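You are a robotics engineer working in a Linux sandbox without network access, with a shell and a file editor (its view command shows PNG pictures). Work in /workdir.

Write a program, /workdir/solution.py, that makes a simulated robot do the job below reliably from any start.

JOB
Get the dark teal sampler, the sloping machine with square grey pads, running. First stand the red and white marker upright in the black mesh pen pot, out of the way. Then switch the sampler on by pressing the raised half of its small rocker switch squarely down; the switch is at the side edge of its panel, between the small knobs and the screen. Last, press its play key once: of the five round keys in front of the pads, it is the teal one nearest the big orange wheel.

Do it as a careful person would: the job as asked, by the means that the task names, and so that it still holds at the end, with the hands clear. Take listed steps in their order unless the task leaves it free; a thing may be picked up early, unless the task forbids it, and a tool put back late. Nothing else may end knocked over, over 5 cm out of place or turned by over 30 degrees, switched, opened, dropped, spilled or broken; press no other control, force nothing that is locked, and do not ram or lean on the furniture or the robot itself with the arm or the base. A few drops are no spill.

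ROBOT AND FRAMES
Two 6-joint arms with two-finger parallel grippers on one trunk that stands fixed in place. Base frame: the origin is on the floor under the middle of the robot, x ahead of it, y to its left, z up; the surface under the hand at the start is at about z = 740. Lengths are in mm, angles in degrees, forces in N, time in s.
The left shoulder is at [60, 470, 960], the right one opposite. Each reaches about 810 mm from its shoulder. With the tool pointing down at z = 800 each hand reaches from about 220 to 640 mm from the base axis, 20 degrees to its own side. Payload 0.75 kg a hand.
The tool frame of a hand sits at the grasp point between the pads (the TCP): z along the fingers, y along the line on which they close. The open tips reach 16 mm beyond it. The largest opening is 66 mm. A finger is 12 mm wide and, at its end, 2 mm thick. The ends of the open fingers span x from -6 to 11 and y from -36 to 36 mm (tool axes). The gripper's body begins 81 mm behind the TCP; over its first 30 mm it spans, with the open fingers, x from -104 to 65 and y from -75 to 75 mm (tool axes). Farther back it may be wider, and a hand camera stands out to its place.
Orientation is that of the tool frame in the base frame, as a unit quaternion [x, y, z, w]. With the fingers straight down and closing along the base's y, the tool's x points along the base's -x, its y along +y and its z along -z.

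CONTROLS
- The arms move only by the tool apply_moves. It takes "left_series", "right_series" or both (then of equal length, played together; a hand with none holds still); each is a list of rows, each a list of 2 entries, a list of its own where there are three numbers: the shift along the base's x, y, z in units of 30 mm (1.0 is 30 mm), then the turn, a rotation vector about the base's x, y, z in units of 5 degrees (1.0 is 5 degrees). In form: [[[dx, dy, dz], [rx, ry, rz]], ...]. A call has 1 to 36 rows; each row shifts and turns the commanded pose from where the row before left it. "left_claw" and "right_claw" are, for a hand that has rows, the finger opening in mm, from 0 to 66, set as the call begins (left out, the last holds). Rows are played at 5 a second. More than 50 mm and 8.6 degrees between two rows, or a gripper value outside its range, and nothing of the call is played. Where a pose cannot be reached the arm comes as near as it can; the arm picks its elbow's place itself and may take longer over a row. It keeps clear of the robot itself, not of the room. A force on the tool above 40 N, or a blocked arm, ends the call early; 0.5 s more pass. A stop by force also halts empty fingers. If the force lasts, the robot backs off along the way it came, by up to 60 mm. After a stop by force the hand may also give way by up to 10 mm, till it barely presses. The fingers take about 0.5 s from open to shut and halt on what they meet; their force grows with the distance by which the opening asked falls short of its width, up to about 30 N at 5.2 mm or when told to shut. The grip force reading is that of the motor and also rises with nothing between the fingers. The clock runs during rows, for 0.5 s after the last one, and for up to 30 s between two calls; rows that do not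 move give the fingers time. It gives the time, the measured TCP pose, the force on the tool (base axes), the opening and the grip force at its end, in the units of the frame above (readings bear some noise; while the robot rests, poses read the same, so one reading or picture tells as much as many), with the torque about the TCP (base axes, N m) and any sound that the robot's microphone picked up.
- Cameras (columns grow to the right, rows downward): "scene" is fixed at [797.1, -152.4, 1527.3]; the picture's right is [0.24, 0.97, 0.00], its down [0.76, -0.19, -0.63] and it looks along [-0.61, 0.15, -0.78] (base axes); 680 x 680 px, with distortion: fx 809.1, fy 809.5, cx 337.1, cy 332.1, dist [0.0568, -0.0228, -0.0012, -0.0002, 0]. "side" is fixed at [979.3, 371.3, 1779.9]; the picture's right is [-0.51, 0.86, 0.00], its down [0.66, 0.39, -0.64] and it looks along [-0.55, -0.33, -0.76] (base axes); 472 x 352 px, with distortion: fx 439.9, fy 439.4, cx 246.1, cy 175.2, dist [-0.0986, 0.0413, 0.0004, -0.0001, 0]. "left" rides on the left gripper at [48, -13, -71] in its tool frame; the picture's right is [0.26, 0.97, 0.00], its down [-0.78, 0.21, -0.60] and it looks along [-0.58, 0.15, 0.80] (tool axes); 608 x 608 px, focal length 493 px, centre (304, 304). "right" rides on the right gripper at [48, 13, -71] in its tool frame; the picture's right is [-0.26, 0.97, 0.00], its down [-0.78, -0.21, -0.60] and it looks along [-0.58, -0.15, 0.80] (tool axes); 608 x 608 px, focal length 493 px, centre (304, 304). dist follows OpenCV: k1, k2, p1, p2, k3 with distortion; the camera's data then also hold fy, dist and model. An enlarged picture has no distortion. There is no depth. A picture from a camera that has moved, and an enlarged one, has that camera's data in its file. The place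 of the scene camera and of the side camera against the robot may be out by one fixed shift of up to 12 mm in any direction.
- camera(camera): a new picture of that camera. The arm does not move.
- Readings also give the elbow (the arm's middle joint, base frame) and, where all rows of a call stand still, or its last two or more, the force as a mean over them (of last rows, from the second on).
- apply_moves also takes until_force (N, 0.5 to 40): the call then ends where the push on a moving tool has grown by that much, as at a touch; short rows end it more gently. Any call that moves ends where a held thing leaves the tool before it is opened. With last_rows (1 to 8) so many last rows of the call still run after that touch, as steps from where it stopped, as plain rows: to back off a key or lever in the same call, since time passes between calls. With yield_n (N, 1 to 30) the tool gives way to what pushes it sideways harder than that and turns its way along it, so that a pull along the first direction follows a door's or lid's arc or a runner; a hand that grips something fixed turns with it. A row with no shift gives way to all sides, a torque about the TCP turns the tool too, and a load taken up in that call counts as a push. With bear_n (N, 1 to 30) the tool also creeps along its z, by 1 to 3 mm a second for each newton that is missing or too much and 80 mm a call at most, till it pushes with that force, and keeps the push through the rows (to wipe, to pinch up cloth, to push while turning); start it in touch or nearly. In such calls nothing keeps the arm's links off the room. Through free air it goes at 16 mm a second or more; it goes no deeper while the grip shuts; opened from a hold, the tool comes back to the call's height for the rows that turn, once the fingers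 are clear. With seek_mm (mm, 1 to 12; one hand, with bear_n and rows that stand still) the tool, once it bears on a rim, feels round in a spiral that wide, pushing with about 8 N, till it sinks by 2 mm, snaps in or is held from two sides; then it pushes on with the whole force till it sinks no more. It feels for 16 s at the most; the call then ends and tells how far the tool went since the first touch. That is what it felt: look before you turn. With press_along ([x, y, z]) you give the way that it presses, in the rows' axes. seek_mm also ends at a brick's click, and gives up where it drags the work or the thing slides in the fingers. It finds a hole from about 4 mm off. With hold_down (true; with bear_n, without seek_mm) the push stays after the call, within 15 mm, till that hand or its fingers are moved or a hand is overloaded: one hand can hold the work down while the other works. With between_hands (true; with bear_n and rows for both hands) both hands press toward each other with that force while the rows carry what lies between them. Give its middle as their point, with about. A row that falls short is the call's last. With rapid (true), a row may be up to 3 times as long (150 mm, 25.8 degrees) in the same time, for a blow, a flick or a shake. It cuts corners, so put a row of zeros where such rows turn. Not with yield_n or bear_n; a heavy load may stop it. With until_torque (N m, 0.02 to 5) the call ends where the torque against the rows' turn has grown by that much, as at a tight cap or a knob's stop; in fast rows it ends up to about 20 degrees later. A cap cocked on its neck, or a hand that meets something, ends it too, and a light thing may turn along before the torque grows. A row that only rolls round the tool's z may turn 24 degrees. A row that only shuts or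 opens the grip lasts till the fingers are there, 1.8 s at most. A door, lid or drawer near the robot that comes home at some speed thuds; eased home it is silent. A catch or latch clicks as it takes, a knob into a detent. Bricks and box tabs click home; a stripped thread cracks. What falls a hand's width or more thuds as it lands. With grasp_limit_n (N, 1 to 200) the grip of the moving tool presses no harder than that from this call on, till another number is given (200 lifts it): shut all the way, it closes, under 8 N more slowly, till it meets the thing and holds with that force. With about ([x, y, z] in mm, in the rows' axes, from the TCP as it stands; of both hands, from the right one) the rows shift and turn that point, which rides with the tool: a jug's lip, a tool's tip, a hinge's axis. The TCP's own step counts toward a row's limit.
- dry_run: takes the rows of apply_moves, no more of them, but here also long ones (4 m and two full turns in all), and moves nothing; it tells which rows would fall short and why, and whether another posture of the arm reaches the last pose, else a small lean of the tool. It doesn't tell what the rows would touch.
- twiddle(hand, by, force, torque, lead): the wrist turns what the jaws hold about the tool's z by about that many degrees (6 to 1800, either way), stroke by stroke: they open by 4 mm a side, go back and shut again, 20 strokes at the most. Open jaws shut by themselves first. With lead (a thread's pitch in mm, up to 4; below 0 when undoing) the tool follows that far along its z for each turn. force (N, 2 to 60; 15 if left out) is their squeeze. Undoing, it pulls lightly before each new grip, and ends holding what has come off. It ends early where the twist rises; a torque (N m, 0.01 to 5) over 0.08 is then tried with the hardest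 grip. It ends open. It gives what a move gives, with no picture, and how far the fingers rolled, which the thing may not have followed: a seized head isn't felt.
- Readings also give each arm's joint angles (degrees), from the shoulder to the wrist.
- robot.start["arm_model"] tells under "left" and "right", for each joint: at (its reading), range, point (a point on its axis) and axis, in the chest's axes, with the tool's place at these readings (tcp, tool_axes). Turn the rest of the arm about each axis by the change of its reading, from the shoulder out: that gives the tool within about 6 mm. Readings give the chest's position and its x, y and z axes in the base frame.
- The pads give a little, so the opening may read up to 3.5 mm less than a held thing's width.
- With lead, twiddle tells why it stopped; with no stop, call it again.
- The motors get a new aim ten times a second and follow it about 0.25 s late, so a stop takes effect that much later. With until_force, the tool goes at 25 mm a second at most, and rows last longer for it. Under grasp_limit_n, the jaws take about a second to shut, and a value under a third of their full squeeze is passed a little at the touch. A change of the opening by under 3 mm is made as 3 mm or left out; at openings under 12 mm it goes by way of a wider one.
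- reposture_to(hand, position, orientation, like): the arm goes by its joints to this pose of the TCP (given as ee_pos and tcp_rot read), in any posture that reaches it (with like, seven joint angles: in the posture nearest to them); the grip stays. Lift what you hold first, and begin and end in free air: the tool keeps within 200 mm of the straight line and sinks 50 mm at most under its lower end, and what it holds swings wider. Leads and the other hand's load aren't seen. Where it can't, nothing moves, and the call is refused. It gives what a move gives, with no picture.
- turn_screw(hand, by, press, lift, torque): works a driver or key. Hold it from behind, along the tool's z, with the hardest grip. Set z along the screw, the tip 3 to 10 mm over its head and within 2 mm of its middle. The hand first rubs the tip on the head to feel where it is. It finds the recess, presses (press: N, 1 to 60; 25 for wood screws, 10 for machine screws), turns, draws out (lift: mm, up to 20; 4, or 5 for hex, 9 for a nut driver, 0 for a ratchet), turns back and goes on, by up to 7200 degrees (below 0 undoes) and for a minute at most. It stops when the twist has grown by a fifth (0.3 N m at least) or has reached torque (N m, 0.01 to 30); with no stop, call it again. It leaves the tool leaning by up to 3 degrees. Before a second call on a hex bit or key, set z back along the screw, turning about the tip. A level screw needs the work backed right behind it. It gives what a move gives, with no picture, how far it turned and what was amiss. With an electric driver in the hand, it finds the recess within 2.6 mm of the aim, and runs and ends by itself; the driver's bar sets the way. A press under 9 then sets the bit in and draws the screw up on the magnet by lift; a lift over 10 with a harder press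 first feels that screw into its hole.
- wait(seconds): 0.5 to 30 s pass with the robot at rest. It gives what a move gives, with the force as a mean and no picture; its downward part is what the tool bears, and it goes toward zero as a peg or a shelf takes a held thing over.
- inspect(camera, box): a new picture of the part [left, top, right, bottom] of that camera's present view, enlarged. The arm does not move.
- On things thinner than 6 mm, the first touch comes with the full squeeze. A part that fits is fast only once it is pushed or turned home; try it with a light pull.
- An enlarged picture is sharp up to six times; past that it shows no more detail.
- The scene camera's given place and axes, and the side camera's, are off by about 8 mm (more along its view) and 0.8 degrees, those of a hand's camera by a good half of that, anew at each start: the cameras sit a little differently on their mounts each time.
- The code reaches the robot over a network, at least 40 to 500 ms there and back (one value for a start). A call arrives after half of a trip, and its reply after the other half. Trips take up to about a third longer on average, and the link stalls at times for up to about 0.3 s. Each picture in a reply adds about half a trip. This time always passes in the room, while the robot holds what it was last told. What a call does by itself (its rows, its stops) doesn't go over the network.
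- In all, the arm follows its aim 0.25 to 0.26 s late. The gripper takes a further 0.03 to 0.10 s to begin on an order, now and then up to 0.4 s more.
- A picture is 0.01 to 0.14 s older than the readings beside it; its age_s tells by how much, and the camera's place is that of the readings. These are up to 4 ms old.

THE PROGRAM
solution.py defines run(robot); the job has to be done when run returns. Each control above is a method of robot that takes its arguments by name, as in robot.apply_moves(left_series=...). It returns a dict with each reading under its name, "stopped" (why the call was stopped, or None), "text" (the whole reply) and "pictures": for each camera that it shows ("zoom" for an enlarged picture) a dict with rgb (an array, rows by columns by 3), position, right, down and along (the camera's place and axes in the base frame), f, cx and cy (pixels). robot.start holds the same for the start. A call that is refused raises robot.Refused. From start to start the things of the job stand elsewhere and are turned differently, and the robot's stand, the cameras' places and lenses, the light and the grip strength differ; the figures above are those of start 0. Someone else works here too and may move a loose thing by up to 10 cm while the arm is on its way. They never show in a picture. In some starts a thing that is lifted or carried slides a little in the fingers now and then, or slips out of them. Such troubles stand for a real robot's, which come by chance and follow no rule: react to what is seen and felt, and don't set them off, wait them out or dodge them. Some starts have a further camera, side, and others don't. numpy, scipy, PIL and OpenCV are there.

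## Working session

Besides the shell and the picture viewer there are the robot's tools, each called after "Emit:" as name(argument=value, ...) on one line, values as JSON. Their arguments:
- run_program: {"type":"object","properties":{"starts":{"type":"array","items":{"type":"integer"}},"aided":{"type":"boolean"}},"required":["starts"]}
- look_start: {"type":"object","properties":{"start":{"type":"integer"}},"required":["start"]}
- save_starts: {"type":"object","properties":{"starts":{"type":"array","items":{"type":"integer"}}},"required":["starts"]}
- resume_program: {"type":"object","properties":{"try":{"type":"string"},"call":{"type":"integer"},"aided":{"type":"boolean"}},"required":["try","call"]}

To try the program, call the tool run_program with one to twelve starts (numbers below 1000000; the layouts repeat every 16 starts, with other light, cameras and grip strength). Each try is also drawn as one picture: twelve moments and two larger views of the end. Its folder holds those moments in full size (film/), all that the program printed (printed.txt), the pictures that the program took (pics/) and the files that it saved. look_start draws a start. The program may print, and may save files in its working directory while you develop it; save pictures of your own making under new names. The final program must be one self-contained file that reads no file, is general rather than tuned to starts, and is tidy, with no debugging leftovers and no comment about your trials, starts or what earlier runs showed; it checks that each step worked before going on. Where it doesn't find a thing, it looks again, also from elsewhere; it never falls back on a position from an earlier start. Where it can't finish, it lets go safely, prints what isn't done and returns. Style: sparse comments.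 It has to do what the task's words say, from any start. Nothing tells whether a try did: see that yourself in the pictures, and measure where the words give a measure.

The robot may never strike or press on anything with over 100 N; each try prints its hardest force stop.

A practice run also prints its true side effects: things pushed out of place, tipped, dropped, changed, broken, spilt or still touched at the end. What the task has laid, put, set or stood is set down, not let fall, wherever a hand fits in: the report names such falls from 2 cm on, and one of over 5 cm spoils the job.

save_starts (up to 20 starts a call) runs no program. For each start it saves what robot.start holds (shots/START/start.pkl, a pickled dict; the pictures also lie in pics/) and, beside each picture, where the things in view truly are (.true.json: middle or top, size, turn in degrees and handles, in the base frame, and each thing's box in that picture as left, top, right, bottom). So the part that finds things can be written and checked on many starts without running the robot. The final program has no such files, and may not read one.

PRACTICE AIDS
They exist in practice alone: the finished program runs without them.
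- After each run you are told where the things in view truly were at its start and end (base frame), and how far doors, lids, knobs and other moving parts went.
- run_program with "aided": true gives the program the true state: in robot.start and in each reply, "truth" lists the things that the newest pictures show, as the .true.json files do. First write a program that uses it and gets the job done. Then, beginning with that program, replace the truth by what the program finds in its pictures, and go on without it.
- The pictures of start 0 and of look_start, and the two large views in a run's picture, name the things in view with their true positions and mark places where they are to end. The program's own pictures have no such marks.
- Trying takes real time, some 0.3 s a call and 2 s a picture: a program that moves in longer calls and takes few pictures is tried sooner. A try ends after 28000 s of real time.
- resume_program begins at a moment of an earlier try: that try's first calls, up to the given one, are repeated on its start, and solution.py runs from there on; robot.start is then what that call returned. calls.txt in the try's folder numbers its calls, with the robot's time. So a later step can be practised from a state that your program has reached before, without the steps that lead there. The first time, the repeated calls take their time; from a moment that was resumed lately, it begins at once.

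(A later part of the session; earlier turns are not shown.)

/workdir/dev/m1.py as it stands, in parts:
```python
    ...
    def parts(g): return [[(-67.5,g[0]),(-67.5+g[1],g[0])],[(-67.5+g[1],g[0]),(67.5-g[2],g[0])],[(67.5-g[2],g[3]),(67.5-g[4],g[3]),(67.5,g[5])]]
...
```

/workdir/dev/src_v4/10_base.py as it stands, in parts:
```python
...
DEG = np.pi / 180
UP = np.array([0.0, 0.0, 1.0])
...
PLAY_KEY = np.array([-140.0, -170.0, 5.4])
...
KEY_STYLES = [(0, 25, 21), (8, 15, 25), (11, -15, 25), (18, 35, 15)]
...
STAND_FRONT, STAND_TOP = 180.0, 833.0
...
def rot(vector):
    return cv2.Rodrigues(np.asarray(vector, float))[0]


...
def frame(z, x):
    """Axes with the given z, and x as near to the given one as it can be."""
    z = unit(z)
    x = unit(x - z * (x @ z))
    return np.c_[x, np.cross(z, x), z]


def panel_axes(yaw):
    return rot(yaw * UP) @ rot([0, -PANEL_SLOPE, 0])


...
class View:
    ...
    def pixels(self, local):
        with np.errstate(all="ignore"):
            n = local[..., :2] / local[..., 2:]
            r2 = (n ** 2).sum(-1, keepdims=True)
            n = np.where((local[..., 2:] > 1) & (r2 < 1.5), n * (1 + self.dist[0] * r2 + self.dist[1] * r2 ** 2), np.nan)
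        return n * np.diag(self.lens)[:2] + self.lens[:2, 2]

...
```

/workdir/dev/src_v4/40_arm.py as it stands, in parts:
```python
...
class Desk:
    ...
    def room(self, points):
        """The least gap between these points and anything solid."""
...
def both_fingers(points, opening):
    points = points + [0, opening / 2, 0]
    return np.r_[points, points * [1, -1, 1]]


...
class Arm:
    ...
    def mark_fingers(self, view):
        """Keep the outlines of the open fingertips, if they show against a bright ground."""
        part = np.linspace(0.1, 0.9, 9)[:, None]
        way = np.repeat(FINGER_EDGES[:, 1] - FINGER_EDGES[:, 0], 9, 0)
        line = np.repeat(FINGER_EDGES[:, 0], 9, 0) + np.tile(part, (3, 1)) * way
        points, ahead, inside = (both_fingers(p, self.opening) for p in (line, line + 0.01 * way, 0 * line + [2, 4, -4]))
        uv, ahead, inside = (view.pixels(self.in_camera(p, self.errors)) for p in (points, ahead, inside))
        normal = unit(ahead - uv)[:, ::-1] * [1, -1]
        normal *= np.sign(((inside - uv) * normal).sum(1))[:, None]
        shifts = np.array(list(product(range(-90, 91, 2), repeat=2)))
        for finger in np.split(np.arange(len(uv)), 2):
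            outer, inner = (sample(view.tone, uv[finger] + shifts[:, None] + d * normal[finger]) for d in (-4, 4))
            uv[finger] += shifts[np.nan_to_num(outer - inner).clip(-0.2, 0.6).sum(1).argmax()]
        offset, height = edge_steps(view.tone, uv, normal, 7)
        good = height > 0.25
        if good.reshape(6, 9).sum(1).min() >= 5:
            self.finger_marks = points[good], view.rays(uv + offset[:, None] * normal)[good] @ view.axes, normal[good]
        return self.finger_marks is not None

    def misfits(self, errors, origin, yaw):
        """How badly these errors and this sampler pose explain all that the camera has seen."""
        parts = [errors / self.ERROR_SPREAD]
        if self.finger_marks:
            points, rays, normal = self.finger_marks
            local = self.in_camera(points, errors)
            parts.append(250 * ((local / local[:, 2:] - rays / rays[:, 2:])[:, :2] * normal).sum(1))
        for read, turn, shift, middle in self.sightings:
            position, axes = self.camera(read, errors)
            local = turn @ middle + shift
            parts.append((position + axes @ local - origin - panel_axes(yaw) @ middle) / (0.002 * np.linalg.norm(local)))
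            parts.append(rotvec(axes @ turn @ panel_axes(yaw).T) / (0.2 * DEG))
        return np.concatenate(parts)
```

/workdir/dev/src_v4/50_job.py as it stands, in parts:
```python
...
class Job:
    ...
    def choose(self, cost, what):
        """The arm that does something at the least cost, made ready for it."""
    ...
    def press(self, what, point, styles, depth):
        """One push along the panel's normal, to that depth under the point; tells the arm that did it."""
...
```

```bash
cd /workdir && cat src/45_plans.py src/50_job.py
```

```text
# ---------------------------------------------------------------- plans

def hand_gap(arm, q):
    position, axes = arm.pose(q)
    return arm.desk.room(position + HAND @ axes.T)


def strain(q):
    """The cost of a nearly straight elbow or wrist."""
    return max(50 - q[2] / DEG, 0) + 0.35 * max(36 - q[4] / DEG, 0)


def grasps(ends):
    """Cost, position and axes of grasps, best near the cap's end with the fingers slanting along the marker."""
    tips = both_fingers(FINGER_TIP, 2 * MARKER_RADIUS) - [3, 0, 0]
    found = []
    for top, from_end, slant, lean in product((1, 0), (24, 60), (28, 21, 14, 7, 0), (0, 7, -7, 14, -14, 21, -21)):
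        down = unit((ends[1 - top] - ends[top]) * [1, 1, 0])
        axes = rot(down * lean * DEG) @ frame(np.sin(slant * DEG) * down - np.cos(slant * DEG) * UP, -down)
        depth = (MARKER_RADIUS - 1 + (tips @ axes[2]).min()) / axes[2, 2]
        cost = 0.4 * abs(21 - slant) + 0.06 * lean ** 2 + 15 * (1 - top) + 4 * (from_end - 24)
        found.append((cost, ends[top] + from_end * down - axes @ [3, 0, depth], axes))
    return sorted(found, key=lambda grasp: grasp[0])


def reach_cost(arm, position, axes):
    """How awkward it is to go down to a grasp; infinite where it cannot be done."""
    postures = [arm.solve(position - back * axes[:, 2], axes) for back in (0, 60)]
    if any(q is None or arm.clearance(q, AJAR) < 3 for q in postures):
        return np.inf
    gap = min(hand_gap(arm, q) for q in postures)
    return 0.25 * max(24 - gap, 0) ** 2 + strain(postures[0]) if gap > 6 else np.inf


def stand_plan(arm, held, near=None):
    """Cost, spot on the pot's floor and tool axes to stand the held marker there.

    Where the hand would pass too low over the desk, the marker leans away from it, close to the pot's wall.
    """
    top, foot = sorted(held, key=np.linalg.norm)
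    down = unit(foot - top)
    lean = np.clip(22 * DEG - np.arctan2(down[2], -down[0]), 0, 15 * DEG)
    aside = np.interp(lean / DEG, (3, 7, 15), (0, 12, 0))
    best = np.inf, None, None
    for ahead in heading(np.arange(0, 360, 10) * DEG):
        across, spot = np.cross(UP, ahead), arm.desk.pot + POT_FLOOR * UP + aside * ahead
        axes = rot(across * lean) @ frame(-UP, across) @ frame(down, np.array([0.0, -1, 0])).T
        postures = [arm.solve(spot - axes @ foot + shift, axes) for shift in (0, 125 * UP, 20 * UP - 60 * axes[:, 2])]
        if any(q is None or arm.clearance(q, AJAR, both_fingers(FINGER_TIP, AJAR)) < 2 for q in postures):
            continue
        cost = 1.2 * lean / DEG + max(30 - min(hand_gap(arm, q) for q in postures), 0)
        cost += sum(3 * abs(q[3]) + strain(q) for q in postures[:2])
        cost += 0 if near is None else 20 * np.abs(postures[1] - near).max()
        best = min(best, (cost, spot, axes), key=lambda plan: plan[0])
    return best


def pick_plan(arm, ends):
    """Cost, position and axes of the best grasp; one that calls for a second grasp is the last resort."""
    best, standing = (np.inf, None, None), {}
    for cost, position, axes in grasps(ends):
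        if cost >= best[0]:
            break
        cost += reach_cost(arm, position, axes)
        if cost < best[0]:
            held = (ends - position) @ axes
            hold = round(abs(held[1, 2] - held[0, 2]) / 5), round(np.abs(held[:, 0]).max() / 30)
            if hold not in standing:
                standing[hold] = min(stand_plan(arm, held)[0], 250)
            best = min(best, (cost + standing[hold], position, axes), key=lambda plan: plan[0])
    return best


def lay_plan(arm, near, headings):
    """Cost, position and axes that lay the held marker on an open spot near a place, far from the desk's edge."""
    best = np.inf, None, None
    for x, y, ahead in product(range(-30, 121, 30), range(-90, 91, 30), heading(headings)):
        axes = frame(ahead, -UP) @ frame(arm.load[-1] - arm.load[0], UP).T
        position = [near[0] + x, near[1] + y, arm.desk.table + MARKER_RADIUS + 2] - axes @ arm.load.mean(0)
        marker = position + arm.load @ axes.T
        cost = 0.15 * np.hypot(x, y) + max(STAND_FRONT + 140 - marker[:, 0].min(), 0) - 2 * arm.desk.room(marker + 40 * UP)
        if cost < best[0]:
            postures = [arm.solve(position + height * UP, axes) for height in (0, 25, POT_HEIGHT + 25)]
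            if all(q is not None and arm.clearance(q, AJAR, arm.load) > 6 for q in postures):
                cost += 8 * np.abs(postures[1] - arm.posture).max() + 4 * max(25 - arm.gap(postures[1]), 0)
                best = min(best, (cost + strain(postures[2]), position, axes), key=lambda plan: plan[0])
    return best


def touching_point(axes, normal, finger):
    """The point of one open finger's tip that meets a surface first."""
    middle = (FINGER_TIP.mean(0) + [0, WIDE / 2, 0]) * [1, finger, 1]
    return middle + np.clip(-normal @ axes / 0.25, -1, 1) * [4.8, 1.1, 0]


def press_plan(arm, point, styles):
    """Cost, tool axes and touching point for a press with one open finger, the other standing clear."""
    normal, target = arm.desk.axes[:, 2], arm.desk.on_panel(point)
    best = np.inf, None, None
    square = frame(-normal, (arm.shoulder - target) * [1, 1, 0])
    for (cost, tilt, lean), swing, finger in product(styles, range(-84, 85, 12), (1, -1)):
        cost += 0.03 * abs(swing)
        if cost >= best[0]:
            continue
        axes = rot(swing * DEG * normal) @ square @ rot(np.array([finger * lean, -tilt, 0]) * DEG)
        tip = touching_point(axes, normal, finger)
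        postures = [arm.solve(target + height * normal - axes @ tip, axes) for height in (-3, 50)]
        if all(q is not None for q in postures):
            gap = arm.clearance(postures[0], WIDE, (FINGER_TIP + [0, WIDE / 2, 0]) * [1, -finger, 1])
            if gap > 3:
                cost += 1.5 * max(10 - gap, 0) + strain(postures[0])
                best = min(best, (cost, axes, tip), key=lambda plan: plan[0])
    return best


# ---------------------------------------------------------------- the job

class Job:
    def __init__(self, robot):
        self.robot, self.desk = robot, Desk()
        self.arms = [Arm(robot, side, self.desk) for side in ("left", "right")]
        self.fixed = [name for name in robot.start["pictures"] if name not in ("left", "right")]
        self.first_views = [View(robot.start["pictures"][name]) for name in self.fixed + ["right", "left"]]
        self.marker = None

    def overview(self):
        """The fixed cameras' views with both arms out of the way."""
        for arm in self.arms:
            arm.park()
        return [View(self.robot.camera(camera=name)["pictures"][name]) for name in self.fixed]

    def lookouts(self):
        """Ever more views of the desk: from the fixed cameras, then from each hand high above it."""
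        yield from self.overview()
        for arm in self.arms:
            for x, y in ((340, 230), (340, 0), (480, -60), (480, 200), (340, -200), (380, 440)):
                self.make_way(arm)
                view = arm.look_at(np.array([x, y * np.sign(arm.shoulder[1]), self.desk.table]), 400)
                if view:
                    yield view

    def make_way(self, arm):
        for other in self.arms:
            if other is not arm:
                other.park()

    def find_sampler(self):
        for view in chain(self.first_views, self.lookouts()):
            found = find_panel(view, TABLE_GUESS)
            if found:
                axes, sight = view.axes @ found[0], view.axes @ found[1]
                origin = view.position + sight * (TABLE_GUESS + PANEL_HEIGHT - view.position[2]) / sight[2]
                self.desk.set_sampler(origin, np.arctan2(axes[1, 0], axes[0, 0]))
                return
        raise Unfinished("the sampler was not found")

    def refit(self):
        """Fit the errors of both arms and the sampler's pose to all sightings."""
        arms = [arm for arm in self.arms if arm.sightings]

        def misfits(x):
            parts = [arm.misfits(errors, x[:3], x[3]) for arm, errors in zip(arms, x[4:].reshape(-1, 12))]
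            return np.r_[np.concatenate(parts), (x[2] - PANEL_HEIGHT - TABLE_GUESS) / 10]

        guess = np.concatenate([self.desk.origin, [self.desk.yaw]] + [arm.errors for arm in arms])
        scale = np.concatenate([[10, 10, 10, DEG]] + [arm.ERROR_SPREAD for arm in arms])
        x = least_squares(misfits, guess, x_scale=scale, loss="soft_l1", f_scale=2, max_nfev=40).x
        self.desk.set_sampler(x[:3], x[3])
        for arm, errors in zip(arms, x[4:].reshape(-1, 12)):
            arm.errors = errors

    def sight_panel(self, arm, view):
        """Add a hand's view of the panel to the calibration, if it shows the panel where it can be."""
        found = view and find_panel(view, self.desk.table)
        if found:
            turn, shift, middle = found
            if np.linalg.norm(view.position + view.axes @ (turn @ middle + shift) - self.desk.on_panel(middle)) < 110:
                arm.sightings.append((arm.read, *found))
                self.refit()

    def calibrate(self, arm):
        tried = []
        while len(arm.sightings) < 4:
            if len(tried) > 9:
                raise Unfinished(f"the {arm.side} camera does not get the sampler's panel in view")
            self.sight_panel(arm, arm.look_at(self.desk.on_panel(PANEL_MIDDLE), 290, tried))
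            tried.append(arm.posture)
        for x, y in product((330, 390), (0, -120, -240, 120)):
            view = arm.look_at(np.array([x, y, self.desk.table]), 220)
            if view and arm.mark_fingers(view):
                self.refit()
                return
        raise Unfinished(f"the {arm.side} camera does not make out its fingertips")

    def choose(self, cost, what):
        """The arm that does something at the least cost, made ready for it."""
        def total(arm):
            if arm.finger_marks:
                return cost(arm)
            return cost(arm) + 10 if arm.viewpoints(self.desk.on_panel(PANEL_MIDDLE), 290) else np.inf

        while True:
            least, arm = min(((total(arm), arm) for arm in self.arms), key=lambda pair: pair[0])
            if least == np.inf:
                raise Unfinished(f"neither hand can get at {what}")
            self.make_way(arm)
            if arm.finger_marks:
                return arm
            self.calibrate(arm)

    def nearest(self, *places):
        return self.choose(lambda arm: sum(np.linalg.norm(place - arm.shoulder) for place in places) / 10, "the sampler")

    def seek(self, find, hints, *others):
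        """Go to one hinted place after another till a hand's camera finds the thing there."""
        for hint in hints:
            arm, tried = self.nearest(hint, *others), []
            for distance in (270, 370):
                view = arm.look_at(hint, distance, tried)
                found = find(view, hint) if view else None
                if found is not None:
                    return found
                tried.append(arm.posture)
        return None

    def pot_hints(self, views):
        for view in views:
            place, score = find_pot(view, self.desk.table)
            if score > 0.4:
                yield place

    def marker_hints(self, views):
        for view in views:
            ends = find_marker(view, self.desk.table)
            if ends is not None and np.hypot(*ends.mean(0)[:2]) < REACH:
                yield ends.mean(0)

    def survey(self):
        """Rough places of the sampler, the glass, the pot and the marker."""
        self.find_sampler()
        views = self.overview()
        self.desk.glasses = [glass for view in views for glass in find_glasses(view, self.desk.table)]
        self.desk.pot = next(self.pot_hints(chain(views, self.first_views, self.lookouts())), None)
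        self.marker = next(self.marker_hints(chain(views, self.first_views, self.lookouts())), None)
        if self.desk.pot is None or self.marker is None:
            raise Unfinished("the pot or the marker was not found")

    def locate_pot(self):
        def find(view, hint):
            place, score = find_pot(view, self.desk.table, hint, 130)
            return place if score > 0.5 else None

        hints = (place + POT_HEIGHT / 2 * UP for place in chain([self.desk.pot], self.pot_hints(self.lookouts())))
        pot = self.seek(find, hints, self.marker)
        if pot is None:
            raise Unfinished("the pot was not found")
        self.desk.pot = pot

    def locate_marker(self):
        return self.seek(lambda view, hint: find_marker(view, self.desk.table),
                         chain([self.marker], self.marker_hints(self.lookouts())), self.desk.pot)

    def pick(self, arm, ends):
        """Take the marker, following what the camera sees on the way down."""
        _, position, axes = pick_plan(arm, ends)
        arm.claw = AJAR
        arm.travel(arm.solve(position - 60 * axes[:, 2], axes))

        def follow_marker(slack):
            nonlocal ends, position
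            seen, match = fit_marker(arm.look(), ends, UP)
            if match < 0.3 or np.linalg.norm(seen - ends, axis=1).max() > slack:
                raise Lost
            held_end = np.linalg.norm(ends - position, axis=1).argmin()
            position, ends = position + (seen - ends)[held_end] * [1, 1, 0], seen

        try:
            follow_marker(12)
            arm.settle(position - 22 * axes[:, 2], axes, (2.5, 4), axes[:, 2])
            follow_marker(12)
            arm.line(position, axes, 8, free=False)
            follow_marker(7)
            arm.grip(0)
            if not 12 < arm.opening < 24:
                raise Lost
        except Lost:
            arm.grip(AJAR)
            arm.line(position - 60 * axes[:, 2], axes, free=False)
            raise
        at, turned = arm.pose()
        arm.load = np.linspace(*(ends - at) @ turned, 8)

    def lift(self, arm):
        """Carry the marker low from the desk's edge to an open spot, and raise it there past the pot's rim."""
        at, turned = arm.pose()
        arm.line(at + 25 * UP, turned, 10, free=False)
        along = turned @ (arm.load[-1] - arm.load[0])
        _, position, axes = lay_plan(arm, self.marker, np.arctan2(along[1], along[0]) + np.array([0, -30, 30]) * DEG)
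        if position is not None:
            at, turned = position, axes
            arm.travel(arm.solve(at + 25 * UP, turned))
        arm.line(at + (POT_HEIGHT + 25) * UP, turned, free=False)

    def measure_hold(self, arm, view):
        """The ends of the held marker in the tool frame, as the camera shows them now."""
        (position, axes), pads = arm.pose(), np.array([3, 0, 8])
        held = arm.load[[0, -1]] - pads
        slid = [(held + shift * unit(held[1] - held[0])) @ rot([0, -swing * DEG, 0]) + np.outer(aside, [0, 1, 0])
                for swing, shift, *aside in product(range(-16, 41, 2), range(-8, 9, 4), (-2, 0, 2), (-2, 0, 2))]
        ends, match = fit_marker(view, position + (pads + held) @ axes.T, axes[:, 1], position + (pads + slid) @ axes.T)
        if match > 0.4:
            arm.load = np.linspace(*(ends - position) @ axes, 8)
        return arm.load[[0, -1]]

    def pot_stays(self, arm, view):
        """Look down past the held marker at the pot, and from elsewhere if it does not show in its place."""
        pot, posture, (position, axes) = self.desk.pot, arm.posture, arm.pose()
        view.hide(marker_parts(position + arm.load[[0, -1]] @ axes.T))
        seen, score = find_pot(view, self.desk.table, pot, 130)
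        if score < 0.28 or np.linalg.norm(seen - pot) > 9:
            self.locate_pot()
            if np.linalg.norm(self.desk.pot - pot) > 7:
                return False
            arm.travel(posture)
        return True

    def hover(self, arm):
        """Bring the held marker upright over the pot; gives its spot and the tool's axes, or None if it cannot."""
        near, held = None, arm.load[[0, -1]]
        for _ in range(5):
            _, spot, axes = stand_plan(arm, held, near)
            if spot is None:
                return None
            near = arm.solve(spot + 125 * UP - axes @ max(held, key=np.linalg.norm), axes)
            arm.travel(near)
            view = arm.look()
            before, held = held, self.measure_hold(arm, view)
            if self.pot_stays(arm, view) and np.linalg.norm(held - before, axis=1).max() < 7:
                return spot, axes
        return None

    def stand(self, arm, spot, axes):
        """Lower the held marker onto the pot's floor and let go."""
        position = spot - axes @ max(arm.load, key=np.linalg.norm)
        for height in (105, 25):
            arm.settle(position + height * UP, axes, (5, 6))
        foot = max(self.measure_hold(arm, arm.look()), key=np.linalg.norm)
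        position[2] = spot[2] + 1 - axes[2] @ foot
        arm.line(position, axes, 6, free=False)
        arm.release()
        arm.line(position + 20 * UP - 60 * axes[:, 2], axes, free=False)

    def lay_down(self, arm):
        _, position, axes = lay_plan(arm, self.marker, np.arange(0, 360, 45) * DEG)
        if position is None:
            raise Unfinished("there is no room to lay the marker down")
        self.marker = position + axes @ arm.load.mean(0)
        arm.travel(arm.solve(position + 70 * UP, axes))
        arm.settle(position + 20 * UP, axes, (5, 4))
        arm.line(position, axes, 6, free=False)
        arm.release()
        arm.line(position + 70 * UP, axes, free=False)

    def marker_stands(self):
        arm, views, tried = self.nearest(self.desk.pot, self.marker), [], []
        for _ in range(3):
            view = arm.look_at(self.desk.pot + POT_HEIGHT * UP, 250, tried)
            if view is None:
                break
            pot, score = find_pot(view, self.desk.table, self.desk.pot, 130)
            if score > 0.45:
                self.desk.pot = pot
            if any(stands_in_pot([view, other], self.desk.pot) for other in views):
                return True
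            views.append(view)
            tried.append(arm.posture)
        return False

    def stow_marker(self):
        self.locate_pot()
        for _ in range(8):
            ends = self.locate_marker()
            if ends is None:
                if self.marker_stands():
                    return
                raise Unfinished("the marker was not found")
            self.marker = ends.mean(0)
            arm = self.choose(lambda arm: pick_plan(arm, ends)[0], "the marker")
            try:
                self.pick(arm, ends)
            except Lost:
                continue
            try:
                self.lift(arm)
                plan = self.hover(arm)
                if plan is None:
                    self.lay_down(arm)
                    continue
                self.stand(arm, *plan)
            except Lost:
                self.marker = arm.pose()[0] * [1, 1, 0] + self.desk.table * UP
            if self.marker_stands():
                return
        raise Unfinished("the marker would not stay in the hand")

    def press(self, what, point, styles, depth):
        """One push along the panel's normal, to that depth under the point; tells the arm that did it."""
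        arm = self.choose(lambda arm: 3 * press_plan(arm, point, styles)[0], what)
        _, axes, tip = press_plan(arm, point, styles)
        normal, touch = self.desk.axes[:, 2], self.desk.on_panel(point) - axes @ tip
        arm.claw = WIDE
        arm.clicks = 0
        arm.poise(touch, axes, normal)
        at, turned = arm.pose()
        arm.follow(arm.straight(at - ((at - touch) @ normal + depth) * normal, turned, 1), free=False)
        arm.line(at + ((arm.pose()[0] - at) @ normal + 23) * normal, turned, 6, free=False)
        arm.line(touch + 50 * normal, axes, free=False)
        return arm

    def screen_lit(self, arm):
        tried = []
        for _ in range(2):
            view = arm.look_at(self.desk.on_panel(SCREEN_SIGHT), 330, tried)
            if view and screen_glow(view, self.desk) > 0.4:
                return True
            tried.append(arm.posture)
        return False

    def switch_on(self):
        for depth in (7, 9, 11, 11):
            if self.screen_lit(self.press("the switch", ROCKER, ROCKER_STYLES, depth)):
                return
        raise Unfinished("the screen stays dark")

    def play(self):
        for depth in (5, 7.5, 10, 10):
            if self.press("the play key", PLAY_KEY, KEY_STYLES, depth).clicks:
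                return
        raise Unfinished("the key does not click")

    def withdraw(self):
        for arm in self.arms:
            try:
                if len(arm.load):
                    self.lay_down(arm)
                arm.park()
            except (Unfinished, Lost, self.robot.Refused) as trouble:
                print(f"The {arm.side} hand is not withdrawn:", trouble)


def run(robot):
    job = Job(robot)
    steps = [("the marker is not in the pot", job.stow_marker), ("the sampler is not switched on", job.switch_on),
             ("the play key is not pressed", job.play)]
    try:
        job.survey()
        while steps:
            steps[0][1]()
            steps.pop(0)
        print("Done: the marker stands in the pot, the sampler is on and its play key was pressed.")
    except (Unfinished, robot.Refused) as trouble:
        print(f"Stopped, as {trouble}:", ", ".join(text for text, _ in steps))
    job.withdraw()
```

```bash
cd /workdir && awk 'length>120 {print FILENAME": "FNR": "length}' src/*.py; python3 - <<'E'
import re,ast
src=''.join(open(f'src/{n}.py').read() for n in ['10_base','20_panel','30_things','40_arm','45_plans','50_job'])
t=ast.parse(src)
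names=set()
for n in ast.walk(t):
    if isinstance(n,(ast.FunctionDef,ast.ClassDef)): names.add(n.name)
    if isinstance(n,ast.Name) and isinstance(n.ctx,ast.Store): names.add(n.id)
    if isinstance(n,ast.Attribute) and isinstance(n.ctx,ast.Store): names.add(n.attr)
    if isinstance(n,ast.arg): names.add(n.arg)
    if isinstance(n,ast.alias): names.add(n.asname or n.name)
for k in sorted(names):
    if len(re.findall(r'\b'+re.escape(k)+r'\b',src))<2: print('unused',k)
# per-function unused locals
for f in ast.walk(t):
    if isinstance(f,ast.FunctionDef):
        st={n.id for n in ast.walk(f) if isinstance(n,ast.Name) and isinstance(n.ctx,ast.Store)}|{a.arg for a in f.args.args}
        ld={n.id for n in ast.walk(f) if isinstance(n,ast.Name) and isinstance(n.ctx,ast.Load)}
        u=st-ld-{'_','self'}
        if u: print(f.name,u)
E
cat dev/spy.py
```

```text
src/10_base.py: 134: 121
src/40_arm.py: 305: 121
src/40_arm.py: 336: 121
src/40_arm.py: 360: 121
src/45_plans.py: 83: 123
src/50_job.py: 99: 121
unused run


import pickle as _pickle, time as _time, traceback as _tb
np.set_printoptions(suppress=True, precision=1, linewidth=200)
class Spy:
    echo = False
    def __init__(s, robot):
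        s._r = robot; s.start = robot.start; s.Refused = robot.Refused; s.log = []; s.clock = 0; s.last = robot.start
        s._keep('start', {}, robot.start)
    def _keep(s, name, args, d):
        e = dict(d)
        if 'pictures' in e:
            e['pictures'] = {c: dict(p, rgb=cv2.imencode('.png', np.asarray(p['rgb']))[1]) for c, p in e['pictures'].items()}
        s.log.append((name, args, e))
        if 'clock' in d: s.clock = d['clock']
        if 'left_ee_pos' in d: s.last = d
        if 'truth' in d: s.truth = d['truth']
    def __getattr__(s, name):
        f = getattr(s._r, name)
        def g(**args):
            d = f(**args); s._keep(name, args, d)
            if name == 'apply_moves':
                extra = [l for l in d['text'].split('\n') if not l.startswith(('left', 'right', 'chest', 'clock', 'stops so far'))]
                if extra: say('reply', [x[:130] for x in extra])
            return d
        return g
    def save(s): _pickle.dump(s.log, open('log.pkl', 'wb'))
SPY = None
NOTES = []
def say(*a):
    NOTES.append(' '.join(str(x) for x in ('#%d' % len(SPY.log), 't=%.0f' % SPY.clock) + a))
    if getattr(SPY, 'echo', False): print(NOTES[-1])
def wrap(cls, name, after):
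    f = getattr(cls, name)
    def g(self, *a, **k):
        r = f(self, *a, **k); after(self, r, *a, **k); return r
    setattr(cls, name, g)
def _refit(j, r):
    for a in j.arms:
        if a.sightings:
            m = a.misfits(a.errors, j.desk.origin, j.desk.yaw); n = 6 * len(a.sightings)
            say('fit', a.side, len(a.sightings), 'dq', a.errors[:6] / DEG, 'mnt', a.errors[6:9] / DEG, a.errors[9:], 'org', j.desk.origin, '%.1f' % (j.desk.yaw / DEG),
                'res', np.abs(m[-n:]).reshape(-1, 6).max(1), 'fing %.2f' % (np.sqrt((m[12:-n] ** 2).mean()) if a.finger_marks else -1))
wrap(Job, 'refit', _refit)
wrap(Job, 'sight_panel', lambda j, r, a, v: say('sightings', a.side, len(a.sightings)))
wrap(Arm, 'mark_fingers', lambda a, r, v: say('fingers', a.side, a.finger_marks and len(a.finger_marks[0])))
wrap(Arm, 'line', lambda a, r, p, R, *x, **k: say('line', a.side[0], p, 'miss', a.pose()[0] - p, rotvec(a.pose()[1] @ R.T) / DEG, 'F', SPY.last[a.side + '_force'], 'op', a.opening, 'el %.0f' % (a.posture[2] / DEG)))
wrap(Arm, 'travel', lambda a, r, q, *x, **k: say('travel', a.side[0], q / DEG, 'at', a.pose()[0], 'miss', a.pose()[0] - a.pose(q)[0], 'band', (a.lag[:, 1] / DEG * 10).round(), 'bias', (a.lag[:, 0] / DEG * 10).round()))
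wrap(Arm, 'anchor', lambda a, r: say('anchor', a.side, a.anchored, 'aim-read', (a.aim - a.read) / DEG * 10))
def wrapf(name, after):
    f = globals()[name]
    def g(*a, **k):
        r = f(*a, **k); after(r, *a, **k); return r
    globals()[name] = g
def tr():
    T = {t['name']: t for t in getattr(SPY, 'truth', []) if 'centre' in t}
    return ' '.join('%s %s/%d' % (n[0], np.array(T[n]['centre']).round(), T[n]['yaw']) for n in ('marker pen', 'pen pot') if n in T)
def _look(a, v):
    SPY.log[-1][2]['snap'] = dict(pos=v.position, axes=v.axes, pose=a.pose(), table=a.desk.table, pot=a.desk.pot, load=a.load, opening=a.opening, side=a.side, origin=a.desk.origin, yaw=a.desk.yaw)
wrap(Arm, 'look', _look)
wrapf('press_plan', lambda r, a, p, s: say('press plan', a.side, '%.0f' % r[0], r[1] is not None and (r[1][:, 2] @ a.desk.axes * 100).round(), r[2]))
wrapf('pick_plan', lambda r, a, e: say('pick plan', a.side, '%.0f' % r[0], r[1], r[1] is not None and 'held %s lean %.0f' % (((e - r[1]) @ r[2]).ravel().round(), np.arcsin(r[2][2, 1]) / DEG)))
wrapf('fit_marker', lambda r, v, e, b, *x: say('MARK', '%.2f' % r[1], r[0].mean(0), 'ax', (unit(r[0][1] - r[0][0]) * 100).round(), 'moved', np.linalg.norm(r[0] - e, axis=1), tr()))
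wrapf('find_marker', lambda r, v, t: say('find_marker', r is not None and r.mean(0), tr()))
wrapf('find_pot', lambda r, *a: say('find_pot', r[0], '%.2f' % r[1], tr()))
wrapf('stands_in_pot', lambda r, *a: say('STANDS', r, tr()))
wrap(Job, 'measure_hold', lambda j, r, a, v: say('HOLD', r.ravel().round(), a.opening))
wrapf('screen_glow', lambda r, *a: say('GLOW %.2f' % r))
wrap(Job, 'pot_stays', lambda j, r, a, v: say('POTSTAYS', r))
wrap(Job, 'lay_down', lambda j, r, a: (say('LAID'), print('laid down')))
wrap(Job, 'press', lambda j, r, w, p, s, d: (say('CLICKS', r.side, d, r.clicks), print('press', r.side[0], d, 'clicks', r.clicks)))
Lost.__init__ = lambda s: (say('LOST', _tb.extract_stack()[-2].name), print('lost in', _tb.extract_stack()[-2].name))[0]
def _fol(a, r, path, free=True):
    if r: print('stop:', r[:70], 'elbow %.0f' % (a.posture[2] / DEG))
    SPY.log[-1][2]['arm'] = dict(side=a.side, aim=a.aim.copy(), read=a.read.copy(), sense=a.sense.copy(), stopped=r, free=free)
wrap(Arm, 'follow', _fol)
_run = run
def run(robot):
    global SPY
    SPY = robot if isinstance(robot, Spy) else Spy(robot)
    t0 = _time.process_time()
    try:
        _run(SPY)
    except Exception:
        print(_tb.format_exc()); say(_tb.format_exc())
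    finally:
        print('calls', len(SPY.log), 'pics', sum(n in ('camera', 'inspect') for n, a, e in SPY.log), 'cpu %.0f' % (_time.process_time() - t0))
        if not getattr(SPY, 'echo', False):
            SPY.save(); open('notes.txt', 'w').write('\n'.join(NOTES) + '\n')
```

```bash
cd /workdir && python3 - <<'E'
def sub(path, old, new):
    s=open(path).read(); assert s.count(old)==1,(path,old,s.count(old)); open(path,'w').write(s.replace(old,new))
sub('src/10_base.py','''            n = np.where((local[..., 2:] > 1) & (r2 < 1.5), n * (1 + self.dist[0] * r2 + self.dist[1] * r2 ** 2), np.nan)
''','''            n = n * (1 + self.dist[0] * r2 + self.dist[1] * r2 ** 2)
            n = np.where((local[..., 2:] > 1) & (r2 < 1.5), n, np.nan)
''')
sub('src/40_arm.py','''        found = []
        for tilt, swing, roll in product((-25, 0, 20, 40, 58), (-22, 0, 22), range(-160, 161, 40)):
            axes = rot(np.cross(out, UP) * tilt * DEG) @ rot(out * swing * DEG) @ frame(-UP, -out) @ rot(roll * DEG * UP)
''','''        side, square, found = np.cross(out, UP), frame(-UP, -out), []
        for tilt, swing, roll in product((-25, 0, 20, 40, 58), (-22, 0, 22), range(-160, 161, 40)):
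            axes = rot(side * tilt * DEG) @ rot(out * swing * DEG) @ square @ rot(roll * DEG * UP)
''')
sub('src/40_arm.py','''        points, ahead, inside = (both_fingers(p, self.opening) for p in (line, line + 0.01 * way, 0 * line + [2, 4, -4]))
''','''        core = np.tile([2, 4, -4], (len(line), 1))
        points, ahead, inside = (both_fingers(p, self.opening) for p in (line, line + 0.01 * way, core))
''')
sub('src/40_arm.py','''            parts.append((position + axes @ local - origin - panel_axes(yaw) @ middle) / (0.002 * np.linalg.norm(local)))
''','''            miss = position + axes @ local - origin - panel_axes(yaw) @ middle
            parts.append(miss / (0.002 * np.linalg.norm(local)))
''')
sub('src/45_plans.py','''        cost = 0.15 * np.hypot(x, y) + max(STAND_FRONT + 140 - marker[:, 0].min(), 0) - 2 * arm.desk.room(marker + 40 * UP)
''','''        cost = 0.15 * np.hypot(x, y) + max(STAND_FRONT + 140 - marker[:, 0].min(), 0)
        cost -= 2 * arm.desk.room(marker + 40 * UP)
''')
sub('src/50_job.py','''        return self.choose(lambda arm: sum(np.linalg.norm(place - arm.shoulder) for place in places) / 10, "the sampler")
''','''        return self.choose(lambda arm: np.linalg.norm(places - arm.shoulder, axis=1).sum() / 10, "the sampler")
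''')
sub('src/50_job.py','''            if self.press("the play key", PLAY_KEY, KEY_STYLES, depth).clicks:
                return
''','''            clicks = self.press("the play key", PLAY_KEY, KEY_STYLES, depth).clicks
            if clicks:
                print("The play key clicked", "once." if clicks == 1 else f"{clicks} times in one push.")
                return
''')
E
awk 'length>120 {print FILENAME": "FNR": "length}' src/*.py; ./build.sh; grep -n "truth\|open(\|pickle" solution.py
```

```text
1274 solution.py
```

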